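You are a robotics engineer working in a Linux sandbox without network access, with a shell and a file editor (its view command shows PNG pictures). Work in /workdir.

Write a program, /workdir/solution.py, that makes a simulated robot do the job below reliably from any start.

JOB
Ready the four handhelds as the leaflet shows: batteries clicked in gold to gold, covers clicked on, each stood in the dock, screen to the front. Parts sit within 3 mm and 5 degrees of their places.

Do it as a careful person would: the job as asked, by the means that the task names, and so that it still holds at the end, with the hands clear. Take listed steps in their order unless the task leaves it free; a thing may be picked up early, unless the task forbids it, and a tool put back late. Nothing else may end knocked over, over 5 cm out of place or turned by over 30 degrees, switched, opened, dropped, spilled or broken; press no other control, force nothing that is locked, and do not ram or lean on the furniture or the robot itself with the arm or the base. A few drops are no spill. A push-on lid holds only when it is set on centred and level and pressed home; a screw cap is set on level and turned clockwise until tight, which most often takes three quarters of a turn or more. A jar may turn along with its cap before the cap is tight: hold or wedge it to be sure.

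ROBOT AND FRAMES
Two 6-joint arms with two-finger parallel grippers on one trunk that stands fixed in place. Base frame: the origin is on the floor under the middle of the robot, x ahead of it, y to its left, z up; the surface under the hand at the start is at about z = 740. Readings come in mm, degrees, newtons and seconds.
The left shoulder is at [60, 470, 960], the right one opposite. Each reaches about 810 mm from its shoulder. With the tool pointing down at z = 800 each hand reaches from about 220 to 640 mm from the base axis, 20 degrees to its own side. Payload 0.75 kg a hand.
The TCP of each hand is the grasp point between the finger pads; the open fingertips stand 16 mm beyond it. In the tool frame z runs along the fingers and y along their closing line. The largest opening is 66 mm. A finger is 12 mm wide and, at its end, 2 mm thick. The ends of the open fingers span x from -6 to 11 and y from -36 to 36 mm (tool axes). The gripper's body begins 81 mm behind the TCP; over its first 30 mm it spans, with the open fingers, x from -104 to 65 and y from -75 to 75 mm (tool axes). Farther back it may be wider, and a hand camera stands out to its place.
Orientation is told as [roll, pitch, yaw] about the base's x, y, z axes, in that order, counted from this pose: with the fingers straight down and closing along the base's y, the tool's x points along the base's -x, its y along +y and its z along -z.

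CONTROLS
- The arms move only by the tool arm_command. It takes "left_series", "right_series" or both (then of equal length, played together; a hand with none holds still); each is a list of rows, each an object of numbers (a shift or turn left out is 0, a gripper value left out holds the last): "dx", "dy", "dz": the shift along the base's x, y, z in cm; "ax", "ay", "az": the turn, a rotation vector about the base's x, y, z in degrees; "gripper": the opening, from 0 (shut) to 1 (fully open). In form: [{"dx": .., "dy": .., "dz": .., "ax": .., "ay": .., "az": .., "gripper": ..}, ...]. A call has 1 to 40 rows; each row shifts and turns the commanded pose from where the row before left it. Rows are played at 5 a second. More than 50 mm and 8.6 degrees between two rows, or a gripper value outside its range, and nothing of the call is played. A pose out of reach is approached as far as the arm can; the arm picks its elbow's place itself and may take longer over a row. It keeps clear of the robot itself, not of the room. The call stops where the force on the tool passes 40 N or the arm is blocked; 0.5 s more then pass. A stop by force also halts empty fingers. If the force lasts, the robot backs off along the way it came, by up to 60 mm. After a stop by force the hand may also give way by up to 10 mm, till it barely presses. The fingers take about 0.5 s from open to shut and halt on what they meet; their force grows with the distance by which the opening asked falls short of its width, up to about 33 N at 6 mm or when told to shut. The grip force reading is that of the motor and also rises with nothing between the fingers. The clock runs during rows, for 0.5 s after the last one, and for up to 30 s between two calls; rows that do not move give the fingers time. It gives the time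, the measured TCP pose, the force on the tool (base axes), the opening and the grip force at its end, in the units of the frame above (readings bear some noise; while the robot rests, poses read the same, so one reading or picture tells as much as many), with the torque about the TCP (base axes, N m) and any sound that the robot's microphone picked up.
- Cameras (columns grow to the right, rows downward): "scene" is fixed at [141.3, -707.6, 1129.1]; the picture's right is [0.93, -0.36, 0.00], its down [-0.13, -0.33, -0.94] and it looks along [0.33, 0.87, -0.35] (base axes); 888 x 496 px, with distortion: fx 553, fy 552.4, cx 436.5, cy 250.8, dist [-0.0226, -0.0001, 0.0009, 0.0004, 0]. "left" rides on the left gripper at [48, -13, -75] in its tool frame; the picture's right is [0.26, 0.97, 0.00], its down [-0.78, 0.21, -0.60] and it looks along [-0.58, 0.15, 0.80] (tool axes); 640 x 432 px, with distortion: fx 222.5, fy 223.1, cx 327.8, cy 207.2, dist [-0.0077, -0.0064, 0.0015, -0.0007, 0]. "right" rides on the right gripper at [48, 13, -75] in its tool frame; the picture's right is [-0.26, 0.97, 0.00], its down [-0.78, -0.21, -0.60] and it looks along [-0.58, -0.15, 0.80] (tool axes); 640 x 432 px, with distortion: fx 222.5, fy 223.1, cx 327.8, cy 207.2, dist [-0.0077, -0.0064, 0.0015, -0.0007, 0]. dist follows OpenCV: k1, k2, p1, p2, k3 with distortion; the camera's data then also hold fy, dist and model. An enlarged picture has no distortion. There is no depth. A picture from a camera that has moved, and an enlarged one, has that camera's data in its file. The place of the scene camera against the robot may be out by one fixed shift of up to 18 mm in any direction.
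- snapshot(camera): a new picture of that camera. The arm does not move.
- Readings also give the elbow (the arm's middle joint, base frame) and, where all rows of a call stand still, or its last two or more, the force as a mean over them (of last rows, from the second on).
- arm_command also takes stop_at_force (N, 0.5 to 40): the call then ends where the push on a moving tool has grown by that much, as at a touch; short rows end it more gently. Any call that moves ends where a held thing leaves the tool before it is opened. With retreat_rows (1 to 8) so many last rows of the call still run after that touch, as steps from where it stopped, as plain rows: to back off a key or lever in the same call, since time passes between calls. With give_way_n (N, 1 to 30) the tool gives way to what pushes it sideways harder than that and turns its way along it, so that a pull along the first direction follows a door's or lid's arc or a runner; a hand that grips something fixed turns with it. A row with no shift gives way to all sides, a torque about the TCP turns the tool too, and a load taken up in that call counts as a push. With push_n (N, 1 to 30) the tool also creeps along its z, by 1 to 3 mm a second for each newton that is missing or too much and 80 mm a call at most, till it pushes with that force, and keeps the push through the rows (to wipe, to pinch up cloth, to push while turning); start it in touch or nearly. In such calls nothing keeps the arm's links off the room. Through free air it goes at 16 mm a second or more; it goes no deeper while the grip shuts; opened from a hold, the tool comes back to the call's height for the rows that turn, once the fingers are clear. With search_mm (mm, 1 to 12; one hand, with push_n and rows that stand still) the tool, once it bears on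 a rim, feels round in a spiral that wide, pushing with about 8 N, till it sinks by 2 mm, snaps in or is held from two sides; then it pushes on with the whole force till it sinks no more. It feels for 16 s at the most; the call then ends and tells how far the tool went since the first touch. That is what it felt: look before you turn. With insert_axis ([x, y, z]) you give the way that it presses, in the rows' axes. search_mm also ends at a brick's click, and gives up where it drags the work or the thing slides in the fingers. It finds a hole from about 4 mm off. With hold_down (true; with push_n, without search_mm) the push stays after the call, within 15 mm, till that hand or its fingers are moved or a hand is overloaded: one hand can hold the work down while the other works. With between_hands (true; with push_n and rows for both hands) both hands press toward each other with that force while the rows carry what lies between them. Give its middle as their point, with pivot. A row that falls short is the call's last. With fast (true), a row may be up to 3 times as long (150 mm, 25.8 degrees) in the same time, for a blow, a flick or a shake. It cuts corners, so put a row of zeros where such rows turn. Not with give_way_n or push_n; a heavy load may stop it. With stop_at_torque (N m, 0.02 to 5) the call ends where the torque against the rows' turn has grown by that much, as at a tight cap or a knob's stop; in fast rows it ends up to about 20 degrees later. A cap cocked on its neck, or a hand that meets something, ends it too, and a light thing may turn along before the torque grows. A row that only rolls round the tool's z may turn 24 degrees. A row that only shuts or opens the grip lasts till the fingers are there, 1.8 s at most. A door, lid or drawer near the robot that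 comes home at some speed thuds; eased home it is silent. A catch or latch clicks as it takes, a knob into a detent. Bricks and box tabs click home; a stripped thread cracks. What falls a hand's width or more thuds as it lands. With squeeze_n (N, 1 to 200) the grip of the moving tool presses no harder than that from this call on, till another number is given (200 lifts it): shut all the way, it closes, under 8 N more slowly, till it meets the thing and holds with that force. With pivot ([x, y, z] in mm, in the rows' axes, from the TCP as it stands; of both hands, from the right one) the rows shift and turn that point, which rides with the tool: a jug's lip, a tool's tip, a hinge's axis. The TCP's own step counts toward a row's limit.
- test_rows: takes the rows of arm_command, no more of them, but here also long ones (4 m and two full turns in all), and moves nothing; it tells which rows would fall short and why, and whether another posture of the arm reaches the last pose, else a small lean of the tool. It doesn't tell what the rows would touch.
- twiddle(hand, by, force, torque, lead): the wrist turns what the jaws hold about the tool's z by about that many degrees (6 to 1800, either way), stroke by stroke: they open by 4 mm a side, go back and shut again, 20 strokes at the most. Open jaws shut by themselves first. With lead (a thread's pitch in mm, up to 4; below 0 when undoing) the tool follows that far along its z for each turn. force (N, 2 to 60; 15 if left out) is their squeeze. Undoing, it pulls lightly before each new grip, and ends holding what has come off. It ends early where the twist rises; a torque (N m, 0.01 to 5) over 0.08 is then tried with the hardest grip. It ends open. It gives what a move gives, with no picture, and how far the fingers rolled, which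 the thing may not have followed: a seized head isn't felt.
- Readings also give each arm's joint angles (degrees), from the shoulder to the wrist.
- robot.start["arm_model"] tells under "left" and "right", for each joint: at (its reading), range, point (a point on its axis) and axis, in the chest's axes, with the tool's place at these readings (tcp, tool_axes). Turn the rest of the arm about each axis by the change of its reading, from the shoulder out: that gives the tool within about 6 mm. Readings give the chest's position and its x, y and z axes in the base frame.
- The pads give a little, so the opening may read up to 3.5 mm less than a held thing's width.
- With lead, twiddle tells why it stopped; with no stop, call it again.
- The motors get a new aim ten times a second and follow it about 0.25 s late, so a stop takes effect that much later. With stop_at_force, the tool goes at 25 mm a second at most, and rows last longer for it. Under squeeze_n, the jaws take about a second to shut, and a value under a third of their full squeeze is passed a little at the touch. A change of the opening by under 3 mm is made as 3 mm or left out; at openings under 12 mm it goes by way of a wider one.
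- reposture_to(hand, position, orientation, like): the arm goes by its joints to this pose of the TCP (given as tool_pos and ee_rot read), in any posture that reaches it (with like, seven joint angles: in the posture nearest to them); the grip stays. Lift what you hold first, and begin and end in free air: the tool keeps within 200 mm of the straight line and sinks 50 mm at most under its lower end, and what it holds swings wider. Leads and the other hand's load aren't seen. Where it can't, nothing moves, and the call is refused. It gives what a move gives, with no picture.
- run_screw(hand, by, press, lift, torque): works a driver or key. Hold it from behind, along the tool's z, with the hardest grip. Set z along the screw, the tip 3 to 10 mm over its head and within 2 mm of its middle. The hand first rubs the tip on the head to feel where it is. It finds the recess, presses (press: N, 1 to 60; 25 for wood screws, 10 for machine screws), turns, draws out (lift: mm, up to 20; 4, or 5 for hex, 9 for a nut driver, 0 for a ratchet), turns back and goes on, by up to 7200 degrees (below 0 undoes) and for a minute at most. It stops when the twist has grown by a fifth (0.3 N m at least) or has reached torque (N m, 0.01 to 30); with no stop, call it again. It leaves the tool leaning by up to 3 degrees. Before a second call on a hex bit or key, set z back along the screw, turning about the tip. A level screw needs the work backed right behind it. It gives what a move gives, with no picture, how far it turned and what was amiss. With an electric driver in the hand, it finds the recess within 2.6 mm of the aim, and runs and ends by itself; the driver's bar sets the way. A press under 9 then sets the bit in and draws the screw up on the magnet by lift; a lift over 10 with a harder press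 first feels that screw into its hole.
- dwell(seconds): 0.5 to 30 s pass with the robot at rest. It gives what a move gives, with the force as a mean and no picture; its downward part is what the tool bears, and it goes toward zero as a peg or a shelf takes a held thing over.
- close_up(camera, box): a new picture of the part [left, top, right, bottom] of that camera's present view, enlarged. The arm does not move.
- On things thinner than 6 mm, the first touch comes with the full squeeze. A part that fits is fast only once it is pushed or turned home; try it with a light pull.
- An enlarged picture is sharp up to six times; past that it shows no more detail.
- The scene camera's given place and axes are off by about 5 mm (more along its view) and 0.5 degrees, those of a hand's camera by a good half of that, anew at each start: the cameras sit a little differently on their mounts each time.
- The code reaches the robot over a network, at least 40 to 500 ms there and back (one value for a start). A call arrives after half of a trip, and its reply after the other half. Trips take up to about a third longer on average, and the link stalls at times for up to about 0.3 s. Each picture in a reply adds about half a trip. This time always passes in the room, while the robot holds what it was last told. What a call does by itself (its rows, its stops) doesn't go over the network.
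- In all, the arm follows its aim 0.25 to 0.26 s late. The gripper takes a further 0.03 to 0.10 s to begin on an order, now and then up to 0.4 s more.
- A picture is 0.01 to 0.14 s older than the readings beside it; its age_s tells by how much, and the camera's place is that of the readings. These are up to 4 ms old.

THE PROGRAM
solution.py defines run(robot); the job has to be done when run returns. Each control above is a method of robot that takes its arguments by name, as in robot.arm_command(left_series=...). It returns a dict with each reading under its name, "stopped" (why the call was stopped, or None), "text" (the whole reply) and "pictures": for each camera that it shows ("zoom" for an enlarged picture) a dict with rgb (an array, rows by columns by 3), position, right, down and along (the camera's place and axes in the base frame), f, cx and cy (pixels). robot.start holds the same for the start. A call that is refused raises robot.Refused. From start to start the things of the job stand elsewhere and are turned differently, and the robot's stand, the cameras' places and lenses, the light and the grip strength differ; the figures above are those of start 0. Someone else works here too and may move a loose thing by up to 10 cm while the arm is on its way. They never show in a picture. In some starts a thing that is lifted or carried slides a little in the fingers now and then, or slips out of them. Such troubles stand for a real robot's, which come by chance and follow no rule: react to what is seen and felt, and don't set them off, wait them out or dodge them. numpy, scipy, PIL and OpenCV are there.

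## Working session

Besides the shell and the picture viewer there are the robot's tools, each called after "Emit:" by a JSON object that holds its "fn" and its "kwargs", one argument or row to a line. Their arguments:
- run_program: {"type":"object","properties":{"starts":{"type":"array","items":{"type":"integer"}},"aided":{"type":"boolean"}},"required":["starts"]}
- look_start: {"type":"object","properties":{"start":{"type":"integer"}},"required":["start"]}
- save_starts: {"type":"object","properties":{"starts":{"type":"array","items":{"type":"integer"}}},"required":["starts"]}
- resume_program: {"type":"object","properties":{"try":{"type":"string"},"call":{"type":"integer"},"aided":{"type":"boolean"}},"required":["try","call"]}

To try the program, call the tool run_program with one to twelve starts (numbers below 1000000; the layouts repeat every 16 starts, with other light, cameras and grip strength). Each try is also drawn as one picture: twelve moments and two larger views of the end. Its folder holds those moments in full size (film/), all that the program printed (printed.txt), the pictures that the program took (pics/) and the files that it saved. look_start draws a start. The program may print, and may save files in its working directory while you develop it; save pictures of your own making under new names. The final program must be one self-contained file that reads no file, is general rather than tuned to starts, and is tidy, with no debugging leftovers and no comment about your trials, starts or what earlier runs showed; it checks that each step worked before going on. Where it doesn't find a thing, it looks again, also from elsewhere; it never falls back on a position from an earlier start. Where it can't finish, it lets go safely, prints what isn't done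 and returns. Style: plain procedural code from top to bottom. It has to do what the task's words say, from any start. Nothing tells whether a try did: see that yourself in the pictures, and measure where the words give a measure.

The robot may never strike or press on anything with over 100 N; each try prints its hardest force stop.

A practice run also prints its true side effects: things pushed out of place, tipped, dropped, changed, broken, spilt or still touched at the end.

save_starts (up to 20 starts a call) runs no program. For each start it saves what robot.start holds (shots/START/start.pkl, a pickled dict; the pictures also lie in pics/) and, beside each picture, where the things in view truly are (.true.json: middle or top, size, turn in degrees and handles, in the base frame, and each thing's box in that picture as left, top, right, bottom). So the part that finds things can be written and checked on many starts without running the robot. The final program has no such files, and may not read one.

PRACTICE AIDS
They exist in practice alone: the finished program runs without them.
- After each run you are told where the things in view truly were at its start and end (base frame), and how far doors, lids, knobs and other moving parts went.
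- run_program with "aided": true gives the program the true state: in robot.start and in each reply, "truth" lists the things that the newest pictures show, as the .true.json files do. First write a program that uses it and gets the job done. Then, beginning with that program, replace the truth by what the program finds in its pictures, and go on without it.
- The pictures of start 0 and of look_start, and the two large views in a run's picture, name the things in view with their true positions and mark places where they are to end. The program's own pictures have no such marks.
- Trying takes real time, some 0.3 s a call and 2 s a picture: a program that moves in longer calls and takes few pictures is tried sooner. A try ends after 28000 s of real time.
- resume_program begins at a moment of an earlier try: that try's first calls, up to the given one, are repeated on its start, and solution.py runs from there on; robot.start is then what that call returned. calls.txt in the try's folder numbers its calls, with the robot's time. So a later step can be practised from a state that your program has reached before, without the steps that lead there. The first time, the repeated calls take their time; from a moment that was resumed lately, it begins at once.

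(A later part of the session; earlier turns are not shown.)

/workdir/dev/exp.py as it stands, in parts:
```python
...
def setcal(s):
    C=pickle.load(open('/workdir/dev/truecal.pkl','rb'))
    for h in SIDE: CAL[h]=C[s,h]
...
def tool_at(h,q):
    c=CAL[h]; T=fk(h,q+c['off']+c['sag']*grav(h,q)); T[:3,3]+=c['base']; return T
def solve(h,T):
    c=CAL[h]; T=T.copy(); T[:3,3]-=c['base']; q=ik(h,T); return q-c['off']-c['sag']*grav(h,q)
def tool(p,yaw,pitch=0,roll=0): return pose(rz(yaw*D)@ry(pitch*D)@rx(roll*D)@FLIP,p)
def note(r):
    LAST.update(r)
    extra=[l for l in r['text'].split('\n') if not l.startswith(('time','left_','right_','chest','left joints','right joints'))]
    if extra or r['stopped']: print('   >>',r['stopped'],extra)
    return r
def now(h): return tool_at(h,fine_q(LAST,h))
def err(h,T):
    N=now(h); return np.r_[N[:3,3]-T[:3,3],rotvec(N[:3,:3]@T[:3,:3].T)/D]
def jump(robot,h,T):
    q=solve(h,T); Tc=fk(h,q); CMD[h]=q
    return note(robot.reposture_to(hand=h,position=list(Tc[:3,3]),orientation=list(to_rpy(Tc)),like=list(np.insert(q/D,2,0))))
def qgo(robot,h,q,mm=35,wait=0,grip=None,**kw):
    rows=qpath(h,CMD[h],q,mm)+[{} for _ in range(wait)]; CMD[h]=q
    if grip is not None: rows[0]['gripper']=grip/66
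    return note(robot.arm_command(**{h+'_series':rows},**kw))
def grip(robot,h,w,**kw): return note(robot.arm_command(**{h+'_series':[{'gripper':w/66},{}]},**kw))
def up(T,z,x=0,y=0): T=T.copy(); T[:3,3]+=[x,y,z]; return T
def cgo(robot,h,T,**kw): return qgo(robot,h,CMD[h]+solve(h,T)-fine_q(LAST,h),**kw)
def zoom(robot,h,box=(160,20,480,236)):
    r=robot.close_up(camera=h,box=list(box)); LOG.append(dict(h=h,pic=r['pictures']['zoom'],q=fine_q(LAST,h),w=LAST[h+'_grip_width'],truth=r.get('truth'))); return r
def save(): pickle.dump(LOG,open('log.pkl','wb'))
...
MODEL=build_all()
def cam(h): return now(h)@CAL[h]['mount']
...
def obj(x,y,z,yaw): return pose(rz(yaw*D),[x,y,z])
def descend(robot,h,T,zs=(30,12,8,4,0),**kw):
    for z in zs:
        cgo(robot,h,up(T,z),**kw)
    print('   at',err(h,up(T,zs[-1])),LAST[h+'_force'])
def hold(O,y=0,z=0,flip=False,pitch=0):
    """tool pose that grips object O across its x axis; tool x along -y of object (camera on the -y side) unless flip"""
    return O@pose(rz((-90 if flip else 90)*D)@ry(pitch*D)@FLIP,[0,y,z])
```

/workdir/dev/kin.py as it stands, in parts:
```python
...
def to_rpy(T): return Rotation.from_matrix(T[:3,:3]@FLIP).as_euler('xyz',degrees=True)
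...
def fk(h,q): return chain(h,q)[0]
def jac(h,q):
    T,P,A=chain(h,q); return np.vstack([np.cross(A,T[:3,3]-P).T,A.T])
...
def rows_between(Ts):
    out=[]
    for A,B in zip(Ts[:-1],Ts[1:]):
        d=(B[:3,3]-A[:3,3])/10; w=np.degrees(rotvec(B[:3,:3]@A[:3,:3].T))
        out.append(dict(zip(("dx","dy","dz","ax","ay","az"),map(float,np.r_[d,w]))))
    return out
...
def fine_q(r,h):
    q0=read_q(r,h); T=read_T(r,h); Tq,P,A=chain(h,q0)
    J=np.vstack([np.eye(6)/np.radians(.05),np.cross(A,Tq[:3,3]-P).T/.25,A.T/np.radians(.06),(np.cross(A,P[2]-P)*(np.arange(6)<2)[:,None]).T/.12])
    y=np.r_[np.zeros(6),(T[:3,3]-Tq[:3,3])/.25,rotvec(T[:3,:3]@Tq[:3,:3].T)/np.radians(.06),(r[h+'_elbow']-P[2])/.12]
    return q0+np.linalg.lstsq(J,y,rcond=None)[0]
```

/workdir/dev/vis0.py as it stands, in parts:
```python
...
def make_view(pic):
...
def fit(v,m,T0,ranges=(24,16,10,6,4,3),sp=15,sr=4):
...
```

```bash
cd /workdir; cat > solution.py <<'E'
import sys; sys.path.insert(0,'/workdir/dev')
from exp import *
def run(robot):
    setcal(2); rng=np.random.default_rng(int(robot.start['left_tool_pos'][0]*10)); L=[]
    jump(robot,'right',tool([330,-450,950],0))
    for h in ('left','right'):
        s=SIDE[h]
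        jump(robot,h,tool([330,250*s,900],0))
        for k in range(5):
            p=np.r_[rng.uniform(270,400),rng.uniform(-50,300)*s,880]; T=tool(p,rng.uniform(-30,30))
            qgo(robot,h,solve(h,up(T,40))); L.append((h,CMD[h].copy(),fine_q(LAST,h),'far'))
            qgo(robot,h,solve(h,T)); L.append((h,CMD[h].copy(),fine_q(LAST,h),'down')); q0=CMD[h].copy()
            for i in range(14):
                a=rng.choice([.3,.8,1.5]); q=CMD[h]+(rng.normal(size=6)*a*[.6,1,1,.7,1,1])*D-0.3*(CMD[h]-q0)
                qgo(robot,h,q); L.append((h,CMD[h].copy(),fine_q(LAST,h),'rand'))
            for i in range(4):
                qgo(robot,h,q0+rng.normal(size=6)*D*.5); L.append((h,CMD[h].copy(),fine_q(LAST,h),'rand'))
                Ts=[fk(h,CMD[h])]+[fk(h,q0+np.array([.6,1.4,-1,.6,.8,.8])*D*a) for a in (1,-.85,.7,-.55,.4,-.25,.1,0)]
                note(robot.arm_command(**{h+'_series':rows_between(Ts)})); CMD[h]=q0.copy(); L.append((h,CMD[h].copy(),fine_q(LAST,h),'dither'))
                pickle.dump(L,open('log.pkl','wb'))
        jump(robot,h,tool([330,450*s,950],0))
E
```

```text
(no output)
```

Emit:
{"fn": "run_program", "kwargs": {
  "starts": [2,9]
}}

```text
start 2: the program ran to its end; ended at 276 s after 245 calls; force stops 0; side effects: none; picture: runs/012_start2/film.png
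truly, at the start (base frame, mm): charging dock middle [557.0, 74.0, 771.0], turned -105.0 degrees; handheld middle [312.0, 230.0, 750.0], turned -82.0 degrees; handheld middle [296.0, 121.0, 750.0], turned -97.0 degrees; handheld middle [316.0, 12.0, 750.0], turned -88.0 degrees; handheld middle [313.0, -87.0, 750.0], turned -75.0 degrees; battery middle [335.0, 373.0, 747.0], turned -39.0 degrees; battery cover middle [298.0, -198.0, 746.0], turned 151.0 degrees; battery middle [454.0, 377.0, 747.0], turned -169.0 degrees; battery cover middle [415.0, -373.0, 746.0], turned -97.0 degrees; battery middle [546.0, 374.0, 747.0], turned 61.0 degrees; battery cover middle [532.0, -185.0, 746.0], turned -54.0 degrees; battery middle [374.0, 520.0, 747.0], turned 91.0 degrees; battery cover middle [392.0, -266.0, 746.0], turned -100.0 degrees
truly, at the end (base frame, mm): charging dock middle [557.0, 74.0, 771.0], turned -105.0 degrees; handheld middle [312.0, 230.0, 750.0], turned -82.0 degrees; handheld middle [296.0, 121.0, 750.0], turned -97.0 degrees; handheld middle [316.0, 12.0, 750.0], turned -88.0 degrees; handheld middle [313.0, -87.0, 750.0], turned -75.0 degrees; battery middle [335.0, 373.0, 747.0], turned -39.0 degrees; battery cover middle [298.0, -198.0, 746.0], turned 151.0 degrees; battery middle [454.0, 377.0, 747.0], turned -169.0 degrees; battery cover middle [415.0, -373.0, 746.0], turned -97.0 degrees; battery middle [546.0, 374.0, 747.0], turned 61.0 degrees; battery cover middle [532.0, -185.0, 746.0], turned -54.0 degrees; battery middle [374.0, 520.0, 747.0], turned 91.0 degrees; battery cover middle [392.0, -266.0, 746.0], turned -100.0 degrees

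start 9: the program ran to its end; ended at 376 s after 245 calls; force stops 0; side effects: none; picture: runs/012_start9/film.png
truly, at the start (base frame, mm): charging dock middle [513.0, -15.0, 771.0], turned -83.0 degrees; handheld middle [318.0, 117.0, 750.0], turned -101.0 degrees; handheld middle [343.0, 23.0, 750.0], turned -88.0 degrees; handheld middle [307.0, -63.0, 750.0], turned -99.0 degrees; handheld middle [303.0, -180.0, 750.0], turned -101.0 degrees; battery middle [255.0, 221.0, 747.0], turned 172.0 degrees; battery cover middle [302.0, -280.0, 746.0], turned 83.0 degrees; battery middle [369.0, 221.0, 747.0], turned 167.0 degrees; battery cover middle [282.0, -401.0, 746.0], turned -56.0 degrees; battery middle [514.0, 273.0, 747.0], turned -63.0 degrees; battery cover middle [556.0, -276.0, 746.0], turned -164.0 degrees; battery middle [380.0, 355.0, 747.0], turned 99.0 degrees; battery cover middle [510.0, -433.0, 746.0], turned -85.0 degrees
truly, at the end (base frame, mm): charging dock middle [513.0, -15.0, 771.0], turned -83.0 degrees; handheld middle [318.0, 117.0, 750.0], turned -101.0 degrees; handheld middle [343.0, 23.0, 750.0], turned -88.0 degrees; handheld middle [307.0, -63.0, 750.0], turned -99.0 degrees; handheld middle [303.0, -180.0, 750.0], turned -101.0 degrees; battery middle [255.0, 221.0, 747.0], turned 172.0 degrees; battery cover middle [302.0, -280.0, 746.0], turned 83.0 degrees; battery middle [369.0, 221.0, 747.0], turned 167.0 degrees; battery cover middle [282.0, -401.0, 746.0], turned -56.0 degrees; battery middle [514.0, 273.0, 747.0], turned -63.0 degrees; battery cover middle [556.0, -276.0, 746.0], turned -164.0 degrees; battery middle [380.0, 355.0, 747.0], turned 99.0 degrees; battery cover middle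 [510.0, -433.0, 746.0], turned -85.0 degrees
```

```bash
cd /workdir; cat > dev/j3.py <<'E'
import sys,pickle; sys.path.insert(0,'/workdir/dev')
from kin import *
import matplotlib
E
cat > dev/j3.py <<'E'
import sys,pickle,cv2; sys.path.insert(0,'/workdir/dev')
from kin import *
np.set_printoptions(precision=2,suppress=True,linewidth=220)
D=np.pi/180
im=np.full((4*200,6*260,3),255,np.uint8); row=0
for s in (2,9):
    L=pickle.load(open(f'runs/012_start{s}/log.pkl','rb'))
    for h in ('left','right'):
        X=[l for l in L if l[0]==h]
        for a,b in zip(X[:-1],X[1:]):
            if b[3]=='dither': continue
            dq=(b[2]-a[2])/D; e=(b[1]-b[2])/D
            for j in range(6):
                cv2.circle(im,(int(j*260+130+np.clip(dq[j],-3,3)*40),int(row*200+70-e[j]*50)),2,(0,0,255) if b[3]!='rand' else (0,0,0),-1)
        for j in range(6):
            cv2.line(im,(j*260+10,row*200+70),(j*260+250,row*200+70),(200,200,200)); cv2.line(im,(j*260+130,row*200+20),(j*260+130,row*200+170),(200,200,200))
        dd=np.array([fk(h,l[2])[:3,3]-fk(h,l[1])[:3,3] for l in X if l[3]=='dither']).reshape(-1,4,3)
        print(s,h,'dither mean',dd.mean(1).round(1).tolist(),'sd',dd.std(1,ddof=1).mean(0))
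        row+=1
cv2.imwrite('/tmp/a.png',im)
E
python3 dev/j3.py
```

```text
2 left dither mean [[-1.5, 3.7, -16.2], [-2.5, 4.6, -15.4], [-2.0, 3.8, -15.4], [-2.2, 1.1, -7.1], [-1.3, 3.5, -10.7]] sd [0.72 1.   1.02]
2 right dither mean [[-3.5, -2.9, -6.6], [-2.4, -3.6, -11.7], [-2.3, -4.1, -13.4], [-1.0, -3.9, -8.4], [-0.7, -5.2, -17.7]] sd [0.62 0.86 0.85]
9 left dither mean [[-3.0, 3.0, -5.7], [-2.4, 5.2, -17.8], [-2.4, 4.1, -13.6], [-2.5, 4.0, -13.5], [-1.6, 4.3, -14.9]] sd [0.94 0.91 1.07]
9 right dither mean [[-3.4, -3.9, -18.9], [-3.5, -1.8, -14.2], [-2.7, -4.1, -20.0], [-2.3, -2.9, -15.4], [-2.7, -2.9, -9.9]] sd [0.89 0.84 1.83]
```

View /tmp/a.png

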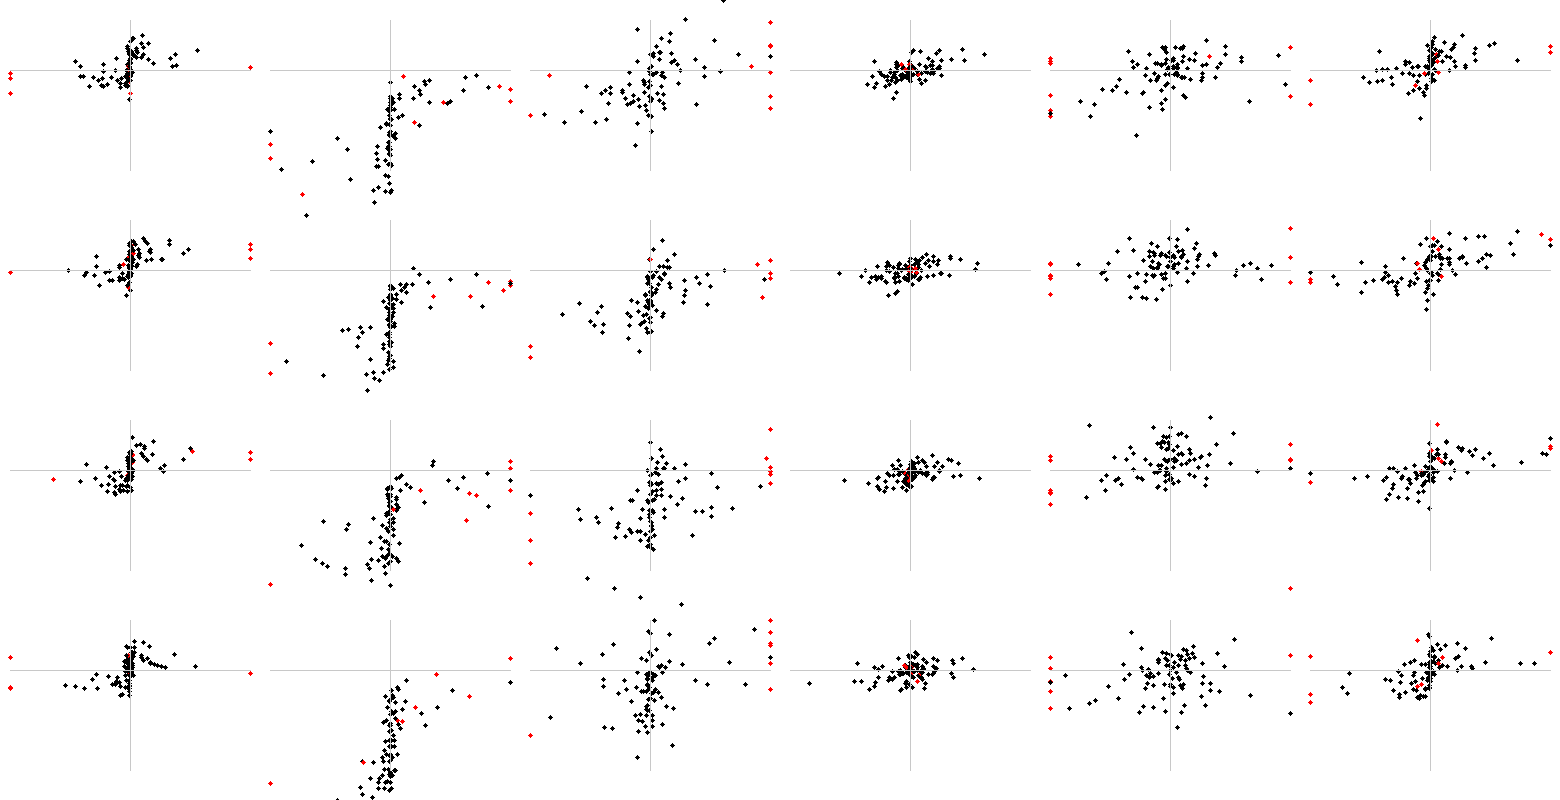

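```bash
cd /workdir; cat >> dev/exp.py <<'E'
def settle(robot,h,T,tol=0.7,n=8):
    for k in range(n):
        e=err(h,T)
        if np.hypot(*e[:2])<tol and abs(e[2])<1.5 and np.abs(e[3:]).max()<.7: break
        cgo(robot,h,T)
    return k
def cdown(robot,h,d,**kw): return qgo(robot,h,solve(h,up(tool_at(h,CMD[h]),-d)),**kw)
def seeq(robot,h,name,Tw,v=None,boxes=(),box=(160,10,480,226),**kw):
    if v is None:
        r=zoom(robot,h,box); v=make_view(r['pictures']['zoom'])
    C=cam(h); m=dict(MODEL[name]); m['boxes']=m['boxes']+[(inv(Tw)@T,s) for T,s in boxes]
    T,n,nv,md=fit(v,m,inv(C)@Tw,**kw)
    return C@T,v
def rpy(T): return Rotation.from_matrix(T[:3,:3]).as_euler('xyz',degrees=True)
def pick(robot,h,name,O,z,w,flip=False,pitch=0,y=0):
    G=hold(O,y,z,flip,pitch); jump(robot,h,up(G,70)); grip(robot,h,w)
    O2,v=seeq(robot,h,name,O); O=obj(*O2[:2,3],O[2,3],rpy(O2)[2]); G=hold(O,y,z,flip,pitch)
    descend(robot,h,G,(30,12,6,0))
    r=grip(robot,h,0); rel=inv(now(h))@O
    qgo(robot,h,solve(h,up(G,60)))
    B2,v=seeq(robot,h,name,now(h)@rel,sr=1.5); rel=inv(now(h))@B2; print('picked',r[h+'_grip_width'],r[h+'_finger_force'],'rel',rel[:3,3],to_rpy(rel)); return rel
E
cat > solution.py <<'E'
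import sys; sys.path.insert(0,'/workdir/dev')
from exp import *
def run(robot):
    setcal(2); h='left'; rng=np.random.default_rng(1)
    jump(robot,'right',tool([330,-450,950],0))
    rel=pick(robot,h,'battery',obj(335,373,747,-39),16,52)
    H=obj(312,230.3,750,-81.8); seat=obj(0,6,12,0)
    for off in ((3.5,0),(-3,0),(0,3),(0,-3),(2.3,0),(-2.3,0),(0,2.3),(0,-2.3),(1.6,0),(-1.6,0),(0,1.6),(0,-1.6),(2,2),(-2,-2),(1,0),(0,1)):
        P=lambda:H@obj(*off,0,0)@seat@inv(rel)
        qgo(robot,h,solve(h,up(P(),35))); cgo(robot,h,up(P(),20)); cgo(robot,h,up(P(),13))
        B,v=seeq(robot,h,'battery',now(h)@rel,sr=1); rel=inv(now(h))@B
        H2,_=seeq(robot,h,'handheld',H,v,[(B,(38,60,15))],sr=.4,sp=4); H=obj(*H2[:3,3],rpy(H2)[2])
        k=settle(robot,h,up(P(),9)); S=H@seat; out=[(inv(S)@now(h)@rel)[:3,3]]
        for i in range(5):
            cdown(robot,h,2.5); out.append((inv(S)@now(h)@rel)[:3,3])
            if out[-1][2]<2.5 or LAST[h+'_force'][2]>9: break
        B,v=seeq(robot,h,'battery',now(h)@rel,sr=1); H2,_=seeq(robot,h,'handheld',H,v,[(B,(38,60,15))],sr=.4,sp=4)
        print(off,k,*out,LAST[h+'_force'][2],'seen',(inv(H2@seat)@B)[:3,3],rpy(inv(H2)@B),'moved',(inv(H)@H2)[:3,3])
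    save()
E
```

```text
(no output)
```

Emit:
{"fn": "run_program", "kwargs": {
  "starts": [2]
}}

```text
start 2: the program ran to its end; ended at 178 s after 239 calls; force stops 0; side effects: hh cell0 is still touched; picture: runs/013_start2/film.png
truly, at the start (base frame, mm): charging dock middle [557.0, 74.0, 771.0], turned -105.0 degrees; handheld middle [312.0, 230.0, 750.0], turned -82.0 degrees; handheld middle [296.0, 121.0, 750.0], turned -97.0 degrees; handheld middle [316.0, 12.0, 750.0], turned -88.0 degrees; handheld middle [313.0, -87.0, 750.0], turned -75.0 degrees; battery middle [335.0, 373.0, 747.0], turned -39.0 degrees; battery cover middle [298.0, -198.0, 746.0], turned 151.0 degrees; battery middle [454.0, 377.0, 747.0], turned -169.0 degrees; battery cover middle [415.0, -373.0, 746.0], turned -97.0 degrees; battery middle [546.0, 374.0, 747.0], turned 61.0 degrees; battery cover middle [532.0, -185.0, 746.0], turned -54.0 degrees; battery middle [374.0, 520.0, 747.0], turned 91.0 degrees; battery cover middle [392.0, -266.0, 746.0], turned -100.0 degrees
truly, at the end (base frame, mm): charging dock middle [557.0, 74.0, 771.0], turned -105.0 degrees; handheld middle [297.0, 244.0, 750.0], turned -80.0 degrees; handheld middle [296.0, 121.0, 750.0], turned -97.0 degrees; handheld middle [316.0, 12.0, 750.0], turned -88.0 degrees; handheld middle [313.0, -87.0, 750.0], turned -75.0 degrees; battery middle [310.0, 242.0, 767.0], turned -81.0 degrees; battery cover middle [298.0, -198.0, 746.0], turned 151.0 degrees; battery middle [454.0, 377.0, 747.0], turned -169.0 degrees; battery cover middle [415.0, -373.0, 746.0], turned -97.0 degrees; battery middle [546.0, 374.0, 747.0], turned 61.0 degrees; battery cover middle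 [532.0, -185.0, 746.0], turned -54.0 degrees; battery middle [374.0, 520.0, 747.0], turned 91.0 degrees; battery cover middle [392.0, -266.0, 746.0], turned -100.0 degrees
.1] [-0.4 -0.1 90.3]
(3.5, 0) 7 [ 3.  -0.   9.5] [4.3 1.1 9.6] [5.8 2.2 9.6] [6.9 3.1 9.4] [7.2 3.8 7.9] [7.3 4.2 5.1] 1.4 seen [7.1 3.8 5.3] [ 0.6 -0.7  0.2] moved [0.2 0.3 0.1]
(-3, 0) 5 [-3.7  0.1  8.2] [-1.9  1.4  8.8] [-0.2  2.7  8.9] [0.1 2.8 7.2] [0.7 3.3 5.3] [0.2 3.5 4. ] 4.6 seen [0.5 3.1 4.5] [ 0.4 -0.5  0.3] moved [-0.3  0.3 -0.3]
(0, 3) 2 [-0.   2.9  9.2] [0.4 3.5 7.1] [0.6 3.3 4.9] [1.1 3.6 3.7] 11.1 seen [1.1 3.4 4.3] [ 0.7 -0.2  0.2] moved [ 0.   0.3 -0.3]
(0, -3) 3 [-0.1 -2.6  7.9] [ 0.5 -2.5  7.8] [ 0.9 -2.   5.6] [ 0.8 -1.   3.4] [ 1.  -1.   1.4] 4.5 seen [ 0.4 -0.5  1.5] [-0.8 -0.2  0.3] moved [ 0.6 -0.7  0.1]
(2.3, 0) 7 [2.6 1.2 8. ] [3.9 2.3 8. ] [5.1 3.8 8.2] [5.7 4.4 8. ] [6.3 4.3 5.2] [6.  4.8 4.4] 5.7 seen [5.9 4.6 4.9] [ 0.5 -0.6  0.2] moved [ 0.   0.2 -0.3]
(-2.3, 0) 3 [-1.9 -0.3  7.8] [-1.4 -0.4  6.4] [-1.5  0.1  3.9] [-1.5 -0.3  1.2] 1.7 seen [-0.  -0.7  1.7] [-0.4 -0.1  0.2] moved [-1.5  0.3 -0.2]
(0, 2.3) 7 [0.8 3.2 9.1] [2.1 4.3 9.1] [2.9 5.2 8. ] [3.1 4.8 5.3] [3.2 4.8 5.1] [3.4 5.5 4.5] 12.7 seen [3.6 5.4 4.7] [ 0.3 -0.5  0. ] moved [-0.2  0.2 -0.1]
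(0, -2.3) 5 [ 0.2 -1.9  9.4] [-0.1 -1.9  6.6] [ 0.6 -1.8  5.5] [ 0.6 -1.   2.9] [ 0.7 -0.4  1.3] 1.9 seen [ 0.2 -0.2  2.1] [-1.  -0.2  0.4] moved [ 0.8 -0.8 -0. ]
(1.6, 0) 7 [ 2.9  1.1 10.4] [ 5.2  2.9 10.5] [5.8 2.6 9.8] [5.9 3.3 8.6] [6.9 3.8 6.2] [6.7 4.2 4.9] 8.3 seen [7.  4.  4.8] [ 0.6 -0.8 -0.1] moved [-0.3  0.3  0. ]
(-1.6, 0) 4 [-1.9 -0.2  7.6] [-0.8  0.6  7.7] [-0.1  0.9  6.2] [0.8 0.5 3.4] [0.5 1.  0.8] 3.8 seen [ 0.2 -0.6  1.5] [-0.6 -0.9  0.1] moved [ 0.5  1.1 -0.1]
(0, 1.6) 3 [-0.5  1.2  8.6] [-0.7  0.3  7. ] [-1.6  0.2  4.1] [-1.2  0.3  2. ] 3.1 seen [-0.1 -0.7  3.2] [-1.  -0.6  0.4] moved [-0.8  0.4 -0.2]
(0, -1.6) 7 [ 0.1 -0.8  8.9] [ 1.5 -0.1  9. ] [3.4 1.3 9. ] [3.5 1.3 8.9] [3.8 2.  6.5] [4.1 1.7 4.4] 5.7 seen [4.1 1.5 4.8] [ 0.5 -0.5 -0. ] moved [ 0.   0.1 -0.3]
(2, 2) 5 [2.1 1.5 7.7] [2.9 1.7 7.6] [3.2 1.8 5.9] [3.8 2.2 4.1] [4.  2.5 3.9] 14.5 seen [3.8 2.3 4.6] [ 0.   0.  -0.1] moved [ 0.1  0.1 -0.7]
(-2, -2) 3 [-2.2 -2.1  8.1] [-1.7 -2.8  7.5] [-1.2 -2.6  5.3] [-0.5 -2.3  3.7] [-0.4 -1.6  0.9] 5.4 seen [-0.1 -0.6  1.3] [-0.1 -0.3 -0.1] moved [-0.3 -1.1 -0.1]
(1, 0) 2 [0.8 0.2 8.8] [0.6 0.5 7.7] [0.2 0.2 4.9] [0.6 0.4 3.7] [0.6 0.6 3.6] 15.0 seen [0.9 0.6 4.2] [ 0.9 -0.3  0.2] moved [-0.2 -0.  -0.4]
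(0, 1) 5 [0.6 1.3 8.3] [2.8 0.6 8.4] [4.  1.6 8.3] [4.1 1.7 6.6] [4.4 1.8 4.9] [4.7 2.2 4.5] 12.5 seen [4.3 2.3 4.7] [ 0.4 -0.3 -0.5] moved [ 0.4 -0.  -0.2]
```

```bash
cd /workdir; cat runs/013_start2/printed.txt | head -8
```

```text
   at [-0.3 -0.5  0.8  0.   0.   0.2] [-1.8, 0.1, 2.7]
picked 35.0 27.5 rel [-0.9  1.6 17.1] [-0.4 -0.1 90.3]
(3.5, 0) 7 [ 3.  -0.   9.5] [4.3 1.1 9.6] [5.8 2.2 9.6] [6.9 3.1 9.4] [7.2 3.8 7.9] [7.3 4.2 5.1] 1.4 seen [7.1 3.8 5.3] [ 0.6 -0.7  0.2] moved [0.2 0.3 0.1]
(-3, 0) 5 [-3.7  0.1  8.2] [-1.9  1.4  8.8] [-0.2  2.7  8.9] [0.1 2.8 7.2] [0.7 3.3 5.3] [0.2 3.5 4. ] 4.6 seen [0.5 3.1 4.5] [ 0.4 -0.5  0.3] moved [-0.3  0.3 -0.3]
(0, 3) 2 [-0.   2.9  9.2] [0.4 3.5 7.1] [0.6 3.3 4.9] [1.1 3.6 3.7] 11.1 seen [1.1 3.4 4.3] [ 0.7 -0.2  0.2] moved [ 0.   0.3 -0.3]
(0, -3) 3 [-0.1 -2.6  7.9] [ 0.5 -2.5  7.8] [ 0.9 -2.   5.6] [ 0.8 -1.   3.4] [ 1.  -1.   1.4] 4.5 seen [ 0.4 -0.5  1.5] [-0.8 -0.2  0.3] moved [ 0.6 -0.7  0.1]
(2.3, 0) 7 [2.6 1.2 8. ] [3.9 2.3 8. ] [5.1 3.8 8.2] [5.7 4.4 8. ] [6.3 4.3 5.2] [6.  4.8 4.4] 5.7 seen [5.9 4.6 4.9] [ 0.5 -0.6  0.2] moved [ 0.   0.2 -0.3]
(-2.3, 0) 3 [-1.9 -0.3  7.8] [-1.4 -0.4  6.4] [-1.5  0.1  3.9] [-1.5 -0.3  1.2] 1.7 seen [-0.  -0.7  1.7] [-0.4 -0.1  0.2] moved [-1.5  0.3 -0.2]
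```

```bash
cd /workdir; cat > dev/j4.py <<'E'
import sys,pickle,cv2; sys.path.insert(0,'/workdir/dev')
from kin import *
np.set_printoptions(precision=2,suppress=True,linewidth=220)
D=np.pi/180
L=pickle.load(open('runs/007_start2/log.pkl','rb'))
for l0,l in list(zip(L[:-1],L[1:]))[:50]+list(zip(L[:-1],L[1:]))[61:100]:
    h=l['h'];r=l['r']; q=fine_q(r,h); q0=fine_q(l0['r'],h); J=jac(h,q); dp=fk(h,l['qc'])[:3,3]-fk(h,q)[:3,3]
    F=np.array(r[h+'_force'])
    print((l['qc']-l0['qc'])[:1]/D,'dq',(q-q0)/D,'e',(l['qc']-q)/D,"e'",np.linalg.solve(J[:3,:3],dp)/D,'tau',J[:3,:3].T@F/1000,J[3:,3:].T@r[h+'_ft_torque'])
E
python3 dev/j4.py
```

```text
[0.15] dq [ 0.14 -0.04  0.04 -0.02 -0.    0.02] e [ 0.29 -0.34 -0.72  0.03  0.24  0.32] e' [ 0.31 -0.45 -0.53] tau [-0.39 -0.71  0.42] [-0.08  0.07 -0.06]
[0.15] dq [ 0.16  0.2  -0.06  0.04 -0.    0.12] e [ 0.28 -0.38 -0.81  0.14  0.39  0.36] e' [ 0.34 -0.56 -0.5 ] tau [-0.06  0.39  1.97] [-0.04  0.01 -0.07]
[0.15] dq [ 0.12  0.6  -0.67  0.28  0.98  0.06] e [ 0.31 -0.83 -0.3   0.01 -0.44  0.45] e' [ 0.31 -0.66 -0.61] tau [-0.39  1.04  2.94] [-0.04 -0.11 -0.08]
[0.15] dq [ 0.15  0.24 -0.27 -0.02  0.03  0.03] e [ 0.3  -0.92 -0.18  0.18 -0.32  0.58] e' [ 0.37 -0.8  -0.4 ] tau [0.09 1.07 2.9 ] [-0.03 -0.08 -0.08]
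[0.15] dq [ 0.25  0.17 -0.14  0.21  0.28  0.62] e [ 0.2  -0.94 -0.19  0.12 -0.45  0.1 ] e' [ 0.25 -0.76 -0.51] tau [-0.37  0.69  2.71] [-0.09 -0.08 -0.09]
[0.15] dq [ 0.15  0.07 -0.12  0.09 -0.01  0.2 ] e [ 0.21 -0.86 -0.21  0.18 -0.29  0.05] e' [ 0.27 -0.76 -0.42] tau [0.23 0.22 1.85] [-0.09  0.06 -0.11]
[0.15] dq [0.07 0.03 0.03 0.21 0.01 0.05] e [ 0.28 -0.74 -0.39  0.11 -0.15  0.15] e' [ 0.33 -0.69 -0.49] tau [-0.09  0.37  1.72] [-0.1  -0.08 -0.08]
[0.15] dq [ 0.12  0.2  -0.06  0.15  0.01  0.02] e [ 0.32 -0.79 -0.48  0.11 -0.01  0.27] e' [ 0.36 -0.8  -0.46] tau [0.02 0.35 1.97] [-0.09 -0.04 -0.1 ]
[0.15] dq [ 0.19 -0.04  0.01  0.15  0.18  0.11] e [ 0.28 -0.6  -0.64  0.11 -0.04  0.32] e' [ 0.32 -0.6  -0.64] tau [-0.32  0.62  2.17] [-0.09 -0.03 -0.11]
[0.15] dq [ 0.14  0.12 -0.06  0.2   0.02  0.08] e [ 0.29 -0.57 -0.73  0.06  0.1   0.38] e' [ 0.31 -0.63 -0.63] tau [0.02 0.31 1.97] [-0.05 -0.06 -0.06]
[0.15] dq [ 0.13  0.27 -0.23  0.11  0.19  0.13] e [ 0.31 -0.69 -0.65  0.1   0.06  0.4 ] e' [ 0.35 -0.74 -0.58] tau [-0.34  0.19  1.93] [-0.08 -0.05 -0.12]
[-0.15] dq [ 0.01 -0.01 -0.13  0.01  0.19  0.  ] e [ 0.15 -0.83 -0.36 -0.05 -0.28  0.25] e' [ 0.13 -0.73 -0.55] tau [-0.11  0.86  2.79] [-0.08 -0.04 -0.05]
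[-0.15] dq [ 0.01  0.01 -0.03 -0.12 -0.03 -0.02] e [-0.01 -0.99 -0.19 -0.08 -0.39  0.11] e' [-0.04 -0.84 -0.47] tau [0.7  0.11 0.91] [0.03 0.09 0.  ]
[-0.15] dq [-0.   -0.   -0.01  0.02 -0.03 -0.  ] e [-0.16 -1.14 -0.03 -0.25 -0.52 -0.03] e' [-0.25 -0.94 -0.39] tau [ 0.64 -0.12 -0.22] [0.11 0.04 0.07]
[-0.15] dq [ 0.    0.01  0.12 -0.49 -0.47  0.  ] e [-0.31 -1.3   0.    0.09 -0.2  -0.18] e' [-0.28 -1.23 -0.12] tau [ 0.09 -0.91 -1.87] [0.05 0.03 0.05]
[-0.15] dq [-0.19 -0.1   0.13 -0.01 -0.03  0.  ] e [-0.27 -1.35  0.02 -0.05 -0.31 -0.34] e' [-0.29 -1.24 -0.18] tau [-0.02 -0.26 -0.58] [ 0.07 -0.08  0.08]
[-0.15] dq [-0.23  0.04 -0.06 -0.02  0.07 -0.17] e [-0.18 -1.54  0.23 -0.18 -0.53 -0.32] e' [-0.25 -1.34 -0.14] tau [ 0.15 -0.29 -1.28] [ 0.08 -0.09  0.13]
[-0.15] dq [-0.14  0.05  0.49 -0.08 -0.78 -0.55] e [-0.19 -1.74 -0.11 -0.25  0.09  0.08] e' [-0.29 -1.82  0.02] tau [ 0.3  -0.8  -2.48] [0.02 0.08 0.06]
[-0.15] dq [-0.17 -0.07  0.12 -0.02  0.   -0.18] e [-0.17 -1.82 -0.08 -0.38 -0.06  0.11] e' [-0.32 -1.83 -0.06] tau [ 0.2  -0.38 -2.61] [0.05 0.07 0.06]
[-0.15] dq [-0.19  0.01  0.    0.01  0.01 -0.2 ] e [-0.14 -1.98  0.07 -0.53 -0.22  0.15] e' [-0.34 -1.93 -0.03] tau [-0.15  0.81 -1.22] [ 0.05 -0.07  0.1 ]
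[-0.15] dq [-0.11 -0.19  0.27 -0.44 -0.42 -0.05] e [-0.18 -1.94 -0.05 -0.25  0.05  0.05] e' [-0.27 -2.01  0.06] tau [ 0.15 -0.1  -2.49] [0.07 0.08 0.01]
[-0.15] dq [-0.08 -0.04  0.22 -0.04 -0.2   0.01] e [-0.25 -2.05 -0.13 -0.36  0.1  -0.11] e' [-0.39 -2.14  0.03] tau [ 0.46 -0.26 -2.79] [0.07 0.09 0.04]
[-0.15] dq [-0.25 -0.07  0.02 -0.01  0.   -0.18] e [-0.16 -2.13 -0.   -0.5  -0.05 -0.09] e' [-0.34 -2.16  0.04] tau [ 0.65  0.44 -1.97] [ 0.07 -0.06  0.09]
[-0.15] dq [-0.   -0.4   0.49 -0.5  -0.34  0.01] e [-0.3  -1.88 -0.34 -0.15  0.13 -0.25] e' [-0.36 -2.   -0.17] tau [ 0.08  0.6  -1.79] [ 0.07 -0.1   0.08]
[-0.15] dq [-0.3  -0.04  0.01 -0.07  0.05 -0.23] e [-0.15 -2.   -0.2  -0.24 -0.07 -0.17] e' [-0.24 -2.03 -0.17] tau [ 0.12  0.84 -1.87] [ 0.11 -0.06  0.11]
[-0.15] dq [ 0.   -0.28  0.1  -0.5  -0.13 -0.09] e [-0.3  -1.87 -0.15  0.11 -0.09 -0.23] e' [-0.27 -1.88 -0.15] tau [-0.06 -0.58 -2.99] [0.06 0.08 0.01]
[-0.15] dq [-0.12  0.03 -0.01 -0.02 -0.1  -0.  ] e [-0.33 -2.05  0.01 -0.02 -0.14 -0.37] e' [-0.34 -2.04 -0.02] tau [ 0.46 -0.11 -2.68] [0.05 0.08 0.03]
[-0.15] dq [-0.2  -0.25  0.48  0.   -0.17 -0.06] e [-0.28 -1.95 -0.32 -0.17 -0.12 -0.46] e' [-0.34 -1.96 -0.33] tau [ 0.59  0.1  -2.54] [0.08 0.05 0.11]
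[-0.15] dq [-0.01 -0.3   0.3  -0.44 -0.33 -0.3 ] e [-0.42 -1.8  -0.47  0.12  0.05 -0.31] e' [-0.38 -1.89 -0.35] tau [-0.16  0.06 -2.46] [0.09 0.05 0.09]
[-0.15] dq [-0.27 -0.04  0.02 -0.01  0.11 -0.23] e [-0.29 -1.91 -0.34 -0.03 -0.2  -0.23] e' [-0.31 -1.89 -0.41] tau [ 0.13  0.91 -0.98] [ 0.1  -0.08  0.12]
[-0.15] dq [-0.33 -0.48  0.42 -0.04 -0.62 -0.26] e [-0.12 -1.58 -0.6  -0.13  0.27 -0.12] e' [-0.17 -1.74 -0.34] tau [ 0.02  0.89 -1.07] [ 0.03 -0.08  0.06]
[0.15] dq [-0.   -0.   -0.   -0.    0.01 -0.  ] e [ 0.03 -1.42 -0.75  0.02  0.41  0.03] e' [ 0.04 -1.64 -0.38] tau [ 0.02  0.65 -1.21] [0.01 0.01 0.01]
[0.15] dq [-0.   -0.   -0.01  0.27  0.02 -0.01] e [ 0.19 -1.27 -0.89 -0.1   0.55  0.19] e' [ 0.15 -1.54 -0.43] tau [ 0.35  0.78 -0.32] [-0.06 -0.12  0.  ]
[0.15] dq [ 0.04 -0.01 -0.04 -0.04  0.69  0.08] e [ 0.3  -1.11 -1.    0.09  0.    0.26] e' [ 0.34 -1.17 -0.94] tau [0.17 1.25 1.96] [-0.02 -0.1  -0.07]
[0.15] dq [ 0.02 -0.01 -0.48  0.21  0.42  0.07] e [ 0.43 -0.95 -0.67  0.03 -0.27  0.34] e' [ 0.44 -0.88 -0.84] tau [-0.2   1.29  2.42] [-0.08 -0.1  -0.06]
[0.15] dq [ 0.19 -0.04 -0.02 -0.02  0.01  0.1 ] e [ 0.38 -0.76 -0.8   0.2  -0.13  0.39] e' [ 0.46 -0.74 -0.86] tau [-0.02  0.61  1.72] [-0.09 -0.03 -0.09]
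[0.15] dq [ 0.21  0.11 -0.12  0.02 -0.04  0.2 ] e [ 0.33 -0.72 -0.83  0.33  0.06  0.34] e' [ 0.45 -0.78 -0.75] tau [-0.3   0.19  0.96] [-0.06  0.12 -0.06]
[0.15] dq [ 0.    0.01 -0.14  0.52  0.04  0.13] e [ 0.47 -0.58 -0.84 -0.04  0.17  0.36] e' [ 0.46 -0.68 -0.68] tau [-0.17  0.83  2.64] [ 0.03 -0.08 -0.06]
[0.15] dq [ 0.17 -0.08  0.04  0.19  0.25  0.09] e [ 0.46 -0.35 -1.03 -0.08  0.07  0.42] e' [ 0.43 -0.41 -0.95] tau [-0.09  0.59  2.31] [-0.05 -0.11 -0.05]
[0.15] dq [ 0.18  0.1  -0.07 -0.02 -0.01  0.2 ] e [ 0.42 -0.3  -1.1   0.08  0.23  0.37] e' [ 0.46 -0.42 -0.9 ] tau [-0.1  -0.2   1.52] [-0.1   0.09 -0.08]
[0.15] dq [ 0.16  0.24 -0.25  0.23  0.2  -0.02] e [ 0.41 -0.39 -1.   -0.    0.18  0.54] e' [ 0.42 -0.49 -0.84] tau [0.04 0.57 2.55] [-0.07 -0.1  -0.07]
[0.15] dq [ 0.23  0.02 -0.01  0.19  0.09  0.16] e [ 0.33 -0.26 -1.14 -0.04  0.23  0.53] e' [ 0.32 -0.38 -0.94] tau [-0.44  0.71  2.07] [-0.09 -0.1  -0.08]
[0.15] dq [ 0.26  0.06 -0.07  0.03  0.03  0.18] e [ 0.22 -0.17 -1.22  0.08  0.35  0.5 ] e' [ 0.25 -0.34 -0.93] tau [-0.32 -0.16  1.07] [-0.06  0.1  -0.06]
[0.15] dq [ 0.02  0.2  -0.02  0.28  0.02  0.4 ] e [ 0.35 -0.22 -1.35 -0.05  0.49  0.25] e' [ 0.34 -0.45 -0.95] tau [0.24 0.09 1.52] [-0.12 -0.06 -0.12]
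[0.15] dq [ 0.17 -0.04  0.    0.18  0.1  -0.  ] e [ 0.33 -0.03 -1.5  -0.07  0.54  0.41] e' [ 0.31 -0.29 -1.07] tau [-0.04 -0.37  1.87] [-0.1  -0.05 -0.1 ]
[0.15] dq [ 0.28  0.13 -0.03  0.   -0.01  0.29] e [ 0.21 -0.01 -1.62  0.08  0.7   0.27] e' [ 0.24 -0.33 -1.06] tau [-0.77 -0.46  0.87] [-0.07  0.1  -0.09]
[0.15] dq [ 0.31  0.49 -0.6   0.19  0.71  0.41] e [ 0.05 -0.35 -1.18  0.04  0.14  0.01] e' [ 0.07 -0.44 -1.04] tau [-0.4   0.81  2.7 ] [-0.07 -0.07 -0.06]
[0.] dq [-0.01  0.18 -0.22  0.04  0.11 -0.01] e [ 0.06 -0.53 -0.96 -0.    0.03  0.02] e' [ 0.06 -0.57 -0.91] tau [-0.13  1.21  2.63] [-0.04 -0.07 -0.05]
[0.] dq [ 0.    0.03 -0.06  0.    0.01  0.  ] e [ 0.06 -0.56 -0.9  -0.    0.02  0.02] e' [ 0.06 -0.59 -0.85] tau [-0.04  0.5   2.06] [-0.04 -0.07 -0.03]
[0.] dq [ 0.    0.   -0.02  0.02 -0.03 -0.  ] e [ 0.06 -0.56 -0.87 -0.02  0.05  0.02] e' [ 0.05 -0.6  -0.81] tau [0.09 0.28 1.58] [-0.04 -0.08 -0.05]
[0.15] dq [ 0.   -0.01 -0.    0.29  0.27  0.  ] e [ 0.06 -1.22 -0.24 -0.09 -0.04  0.25] e' [ 0.02 -1.23 -0.25] tau [-0.15  0.57 -0.07] [-0.09 -0.08 -0.09]
[0.15] dq [ 0.   -0.    0.    0.    0.01  0.2 ] e [ 0.2  -1.07 -0.39  0.06  0.1   0.2 ] e' [ 0.23 -1.13 -0.31] tau [ 0.03  0.5  -0.21] [-0.12 -0.12 -0.14]
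[0.15] dq [ 0.  0. -0.  0. -0.  0.] e [ 0.35 -0.92 -0.54  0.2   0.25  0.35] e' [ 0.44 -1.05 -0.36] tau [-0.2   0.2  -0.35] [-0.09  0.07 -0.09]
[0.15] dq [ 0.36 -0.1   0.04  0.29  0.21  0.09] e [ 0.14 -0.66 -0.73  0.07  0.19  0.41] e' [ 0.17 -0.77 -0.59] tau [-0.26  0.38  0.91] [-0.14 -0.1  -0.11]
[0.15] dq [ 0.08  0.   -0.07  0.24  0.22  0.37] e [ 0.2  -0.52 -0.81 -0.02  0.12  0.19] e' [ 0.2  -0.59 -0.72] tau [-0.32  0.88  2.2 ] [-0.1  -0.08 -0.1 ]
[0.15] dq [ 0.07 -0.01 -0.02  0.01 -0.02  0.13] e [ 0.28 -0.36 -0.93  0.12  0.29  0.21] e' [ 0.34 -0.5  -0.74] tau [-0.41  0.62  2.07] [-0.1   0.03 -0.12]
[0.15] dq [ 0.23  0.15 -0.18  0.25  0.21  0.19] e [ 0.2  -0.36 -0.9   0.01  0.22  0.17] e' [ 0.21 -0.48 -0.75] tau [0.03 0.47 2.06] [-0.04 -0.08 -0.06]
[0.15] dq [ 0.26  0.17 -0.3   0.01  0.29  0.22] e [ 0.08 -0.38 -0.75  0.16  0.08  0.1 ] e' [ 0.16 -0.43 -0.69] tau [-0.24  0.4   2.11] [-0.    0.   -0.04]
[0.15] dq [-0.03  0.22 -0.15  0.3   0.01 -0.01] e [ 0.26 -0.45 -0.75  0.01  0.22  0.26] e' [ 0.27 -0.57 -0.6 ] tau [-0.08  0.66  2.49] [-0.07 -0.08 -0.03]
[0.15] dq [ 0.15  0.04 -0.11  0.02  0.41  0.27] e [ 0.26 -0.34 -0.79  0.14 -0.04  0.14] e' [ 0.33 -0.34 -0.8 ] tau [-0.59  1.07  2.18] [ 0.   -0.1  -0.03]
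[0.15] dq [ 0.09  0.18 -0.42  0.25  0.3   0.01] e [ 0.33 -0.37 -0.52  0.03 -0.19  0.27] e' [ 0.35 -0.3  -0.63] tau [-0.13  0.66  2.32] [-0.11 -0.1  -0.1 ]
[-0.15] dq [ 0.01  0.04 -0.03  0.   -0.01  0.  ] e [ 0.17 -0.55 -0.34 -0.12 -0.33  0.12] e' [ 0.11 -0.43 -0.54] tau [-0.17  0.24  1.28] [-0.04 -0.   -0.01]
[-0.15] dq [ 0.01 -0.   -0.02  0.03 -0.2  -0.01] e [ 0.01 -0.7  -0.17 -0.31 -0.28 -0.03] e' [-0.13 -0.59 -0.34] tau [ 0.08 -0.06 -0.49] [0.06 0.1  0.05]
[-0.15] dq [ 0.   -0.05  0.03 -0.01  0.    0.  ] e [-0.14 -0.8  -0.05 -0.45 -0.43 -0.18] e' [-0.35 -0.63 -0.31] tau [ 0.02 -0.33 -0.91] [0.04 0.08 0.03]
[-0.15] dq [-0.22 -0.05  0.03 -0.41 -0.43 -0.62] e [-0.07 -0.9   0.08 -0.19 -0.16  0.3 ] e' [-0.16 -0.84 -0.01] tau [ 0.04 -0.35 -1.35] [0.06 0.08 0.01]
[-0.15] dq [-0.04 -0.    0.06 -0.09 -0.01  0.01] e [-0.18 -1.05  0.17 -0.25 -0.3   0.14] e' [-0.3  -0.93 -0.01] tau [ 0.15 -0.17 -1.71] [ 0.06 -0.02  0.03]
[-0.15] dq [-0.2  -0.    0.41  0.01 -0.49 -0.16] e [-0.13 -1.2  -0.09 -0.41  0.04  0.15] e' [-0.32 -1.23 -0.05] tau [ 0.14 -0.4  -2.36] [0.09 0.06 0.11]
[-0.15] dq [-0.07 -0.01  0.28 -0.   -0.1  -0.09] e [-0.22 -1.34 -0.23 -0.56 -0.01  0.09] e' [-0.47 -1.36 -0.2 ] tau [ 0.12  0.05 -2.07] [0.13 0.1  0.13]
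[-0.15] dq [-0.1  -0.25  0.24 -0.5  -0.3   0.01] e [-0.27 -1.24 -0.32 -0.21  0.14 -0.07] e' [-0.36 -1.32 -0.2 ] tau [ 0.42 -0.13 -2.11] [0.09 0.08 0.05]
[-0.15] dq [-0.3   0.01 -0.01  0.02  0.   -0.05] e [-0.11 -1.4  -0.15 -0.38 -0.01 -0.17] e' [-0.29 -1.42 -0.14] tau [ 0.3   0.48 -1.36] [ 0.11 -0.07  0.12]
[-0.15] dq [ 0.05 -0.2   0.17 -0.44 -0.21 -0.18] e [-0.32 -1.35 -0.17 -0.09  0.05 -0.14] e' [-0.36 -1.39 -0.12] tau [ 0.22  0.05 -2.08] [0.11 0.06 0.11]
[-0.15] dq [-0.21 -0.08  0.05 -0.02  0.02 -0.14] e [-0.26 -1.42 -0.08 -0.22 -0.12 -0.15] e' [-0.36 -1.4  -0.12] tau [-0.22  0.33 -1.5 ] [ 0.12 -0.04  0.12]
[-0.15] dq [-0.41 -0.11  0.07 -0.37 -0.12 -0.39] e [-0.   -1.45  0.01  0.   -0.15  0.09] e' [-0.   -1.41 -0.06] tau [ 0.06 -0.08 -2.43] [ 0.03  0.11 -0.04]
[-0.15] dq [-0.03 -0.05 -0.02 -0.02  0.02  0.03] e [-0.12 -1.55  0.18 -0.13 -0.32 -0.1 ] e' [-0.18 -1.44  0.  ] tau [ 0.11 -0.12 -1.99] [0.06 0.02 0.03]
[-0.15] dq [-0.   -0.23  0.33 -0.4  -0.39 -0.02] e [-0.27 -1.47 -0.    0.12 -0.08 -0.23] e' [-0.22 -1.46 -0.03] tau [-0.07  0.09 -2.12] [ 0.01  0.06 -0.03]
[-0.15] dq [-0.12 -0.03 -0.   -0.06 -0.02  0.01] e [-0.3  -1.59  0.15  0.03 -0.22 -0.39] e' [-0.29 -1.52  0.04] tau [ 0.04  0.06 -1.77] [0.07 0.1  0.05]
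[-0.15] dq [-0.36 -0.11  0.01 -0.02  0.02 -0.58] e [-0.09 -1.62  0.29 -0.11 -0.39  0.04] e' [-0.13 -1.48  0.07] tau [ 0.26  0.28 -1.33] [ 0.07 -0.12  0.09]
[-0.15] dq [ 0.04 -0.3   0.29 -0.42 -0.24  0.01] e [-0.28 -1.48  0.15  0.17 -0.3  -0.12] e' [-0.2  -1.37 -0.02] tau [-0.07  0.1  -1.94] [ 0.01  0.1  -0.05]
[-0.15] dq [-0.05  0.    0.03 -0.01 -0.06 -0.02] e [-0.37 -1.63  0.27  0.03 -0.39 -0.25] e' [-0.36 -1.49  0.06] tau [ 0.19 -0.37 -2.31] [0.06 0.11 0.03]
[-0.15] dq [-0.37 -0.47  0.58  0.03 -0.72 -0.29] e [-0.15 -1.32 -0.15 -0.15  0.19 -0.11] e' [-0.22 -1.41 -0.01] tau [ 0.2   0.09 -1.59] [ 0.   -0.01  0.03]
[-0.15] dq [-0.24 -0.09 -0.    0.03  0.12 -0.23] e [-0.06 -1.38  0.   -0.33 -0.08 -0.03] e' [-0.21 -1.36 -0.03] tau [ 0.02  0.26 -1.96] [ 0.07 -0.09  0.09]
[0.15] dq [-0. -0.  0. -0.  0. -0.] e [ 0.09 -1.23 -0.15 -0.18  0.07  0.12] e' [ 0.02 -1.27 -0.09] tau [-0.04  0.17 -1.52] [ 0.03 -0.03  0.04]
[0.15] dq [ 0.   -0.02  0.01  0.    0.01  0.  ] e [ 0.24 -1.06 -0.31 -0.03  0.21  0.27] e' [ 0.23 -1.17 -0.16] tau [ 0.04  0.18 -1.58] [-0.02 -0.05 -0.04]
[0.15] dq [-0.    0.    0.01  0.29  0.09  0.  ] e [ 0.39 -0.91 -0.47 -0.17  0.27  0.42] e' [ 0.32 -1.04 -0.29] tau [-0.06  0.06 -0.93] [-0.06 -0.12 -0.05]
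[0.15] dq [ 0.06 -0.11  0.09 -0.01 -0.01  0.03] e [ 0.48 -0.66 -0.71 -0.01  0.43  0.54] e' [ 0.48 -0.85 -0.42] tau [0.09 0.54 0.04] [-0.04 -0.1  -0.03]
[0.15] dq [ 0.39  0.08 -0.09 -0.02  0.48  0.4 ] e [ 0.25 -0.59 -0.77  0.16  0.1   0.29] e' [ 0.32 -0.65 -0.69] tau [-0.11  0.54  1.58] [-0.05 -0.09 -0.06]
[0.15] dq [ 0.24 -0.01 -0.02  0.36  0.12  0.26] e [ 0.15 -0.43 -0.9  -0.05  0.13  0.18] e' [ 0.14 -0.51 -0.8 ] tau [-0.    0.55  1.8 ] [-0.08 -0.08 -0.06]
[0.15] dq [ 0.09  0.1  -0.06  0.04 -0.01  0.03] e [ 0.21 -0.38 -0.98  0.06  0.28  0.31] e' [ 0.24 -0.52 -0.79] tau [-0.28  0.44  1.4 ] [-0.07 -0.07 -0.07]
[0.15] dq [ 0.17  0.04 -0.12  0.31  0.01 -0.02] e [ 0.2  -0.27 -1.02 -0.11  0.42  0.47] e' [ 0.15 -0.46 -0.74] tau [-0.15  0.6   2.16] [-0.1  -0.11 -0.12]
```

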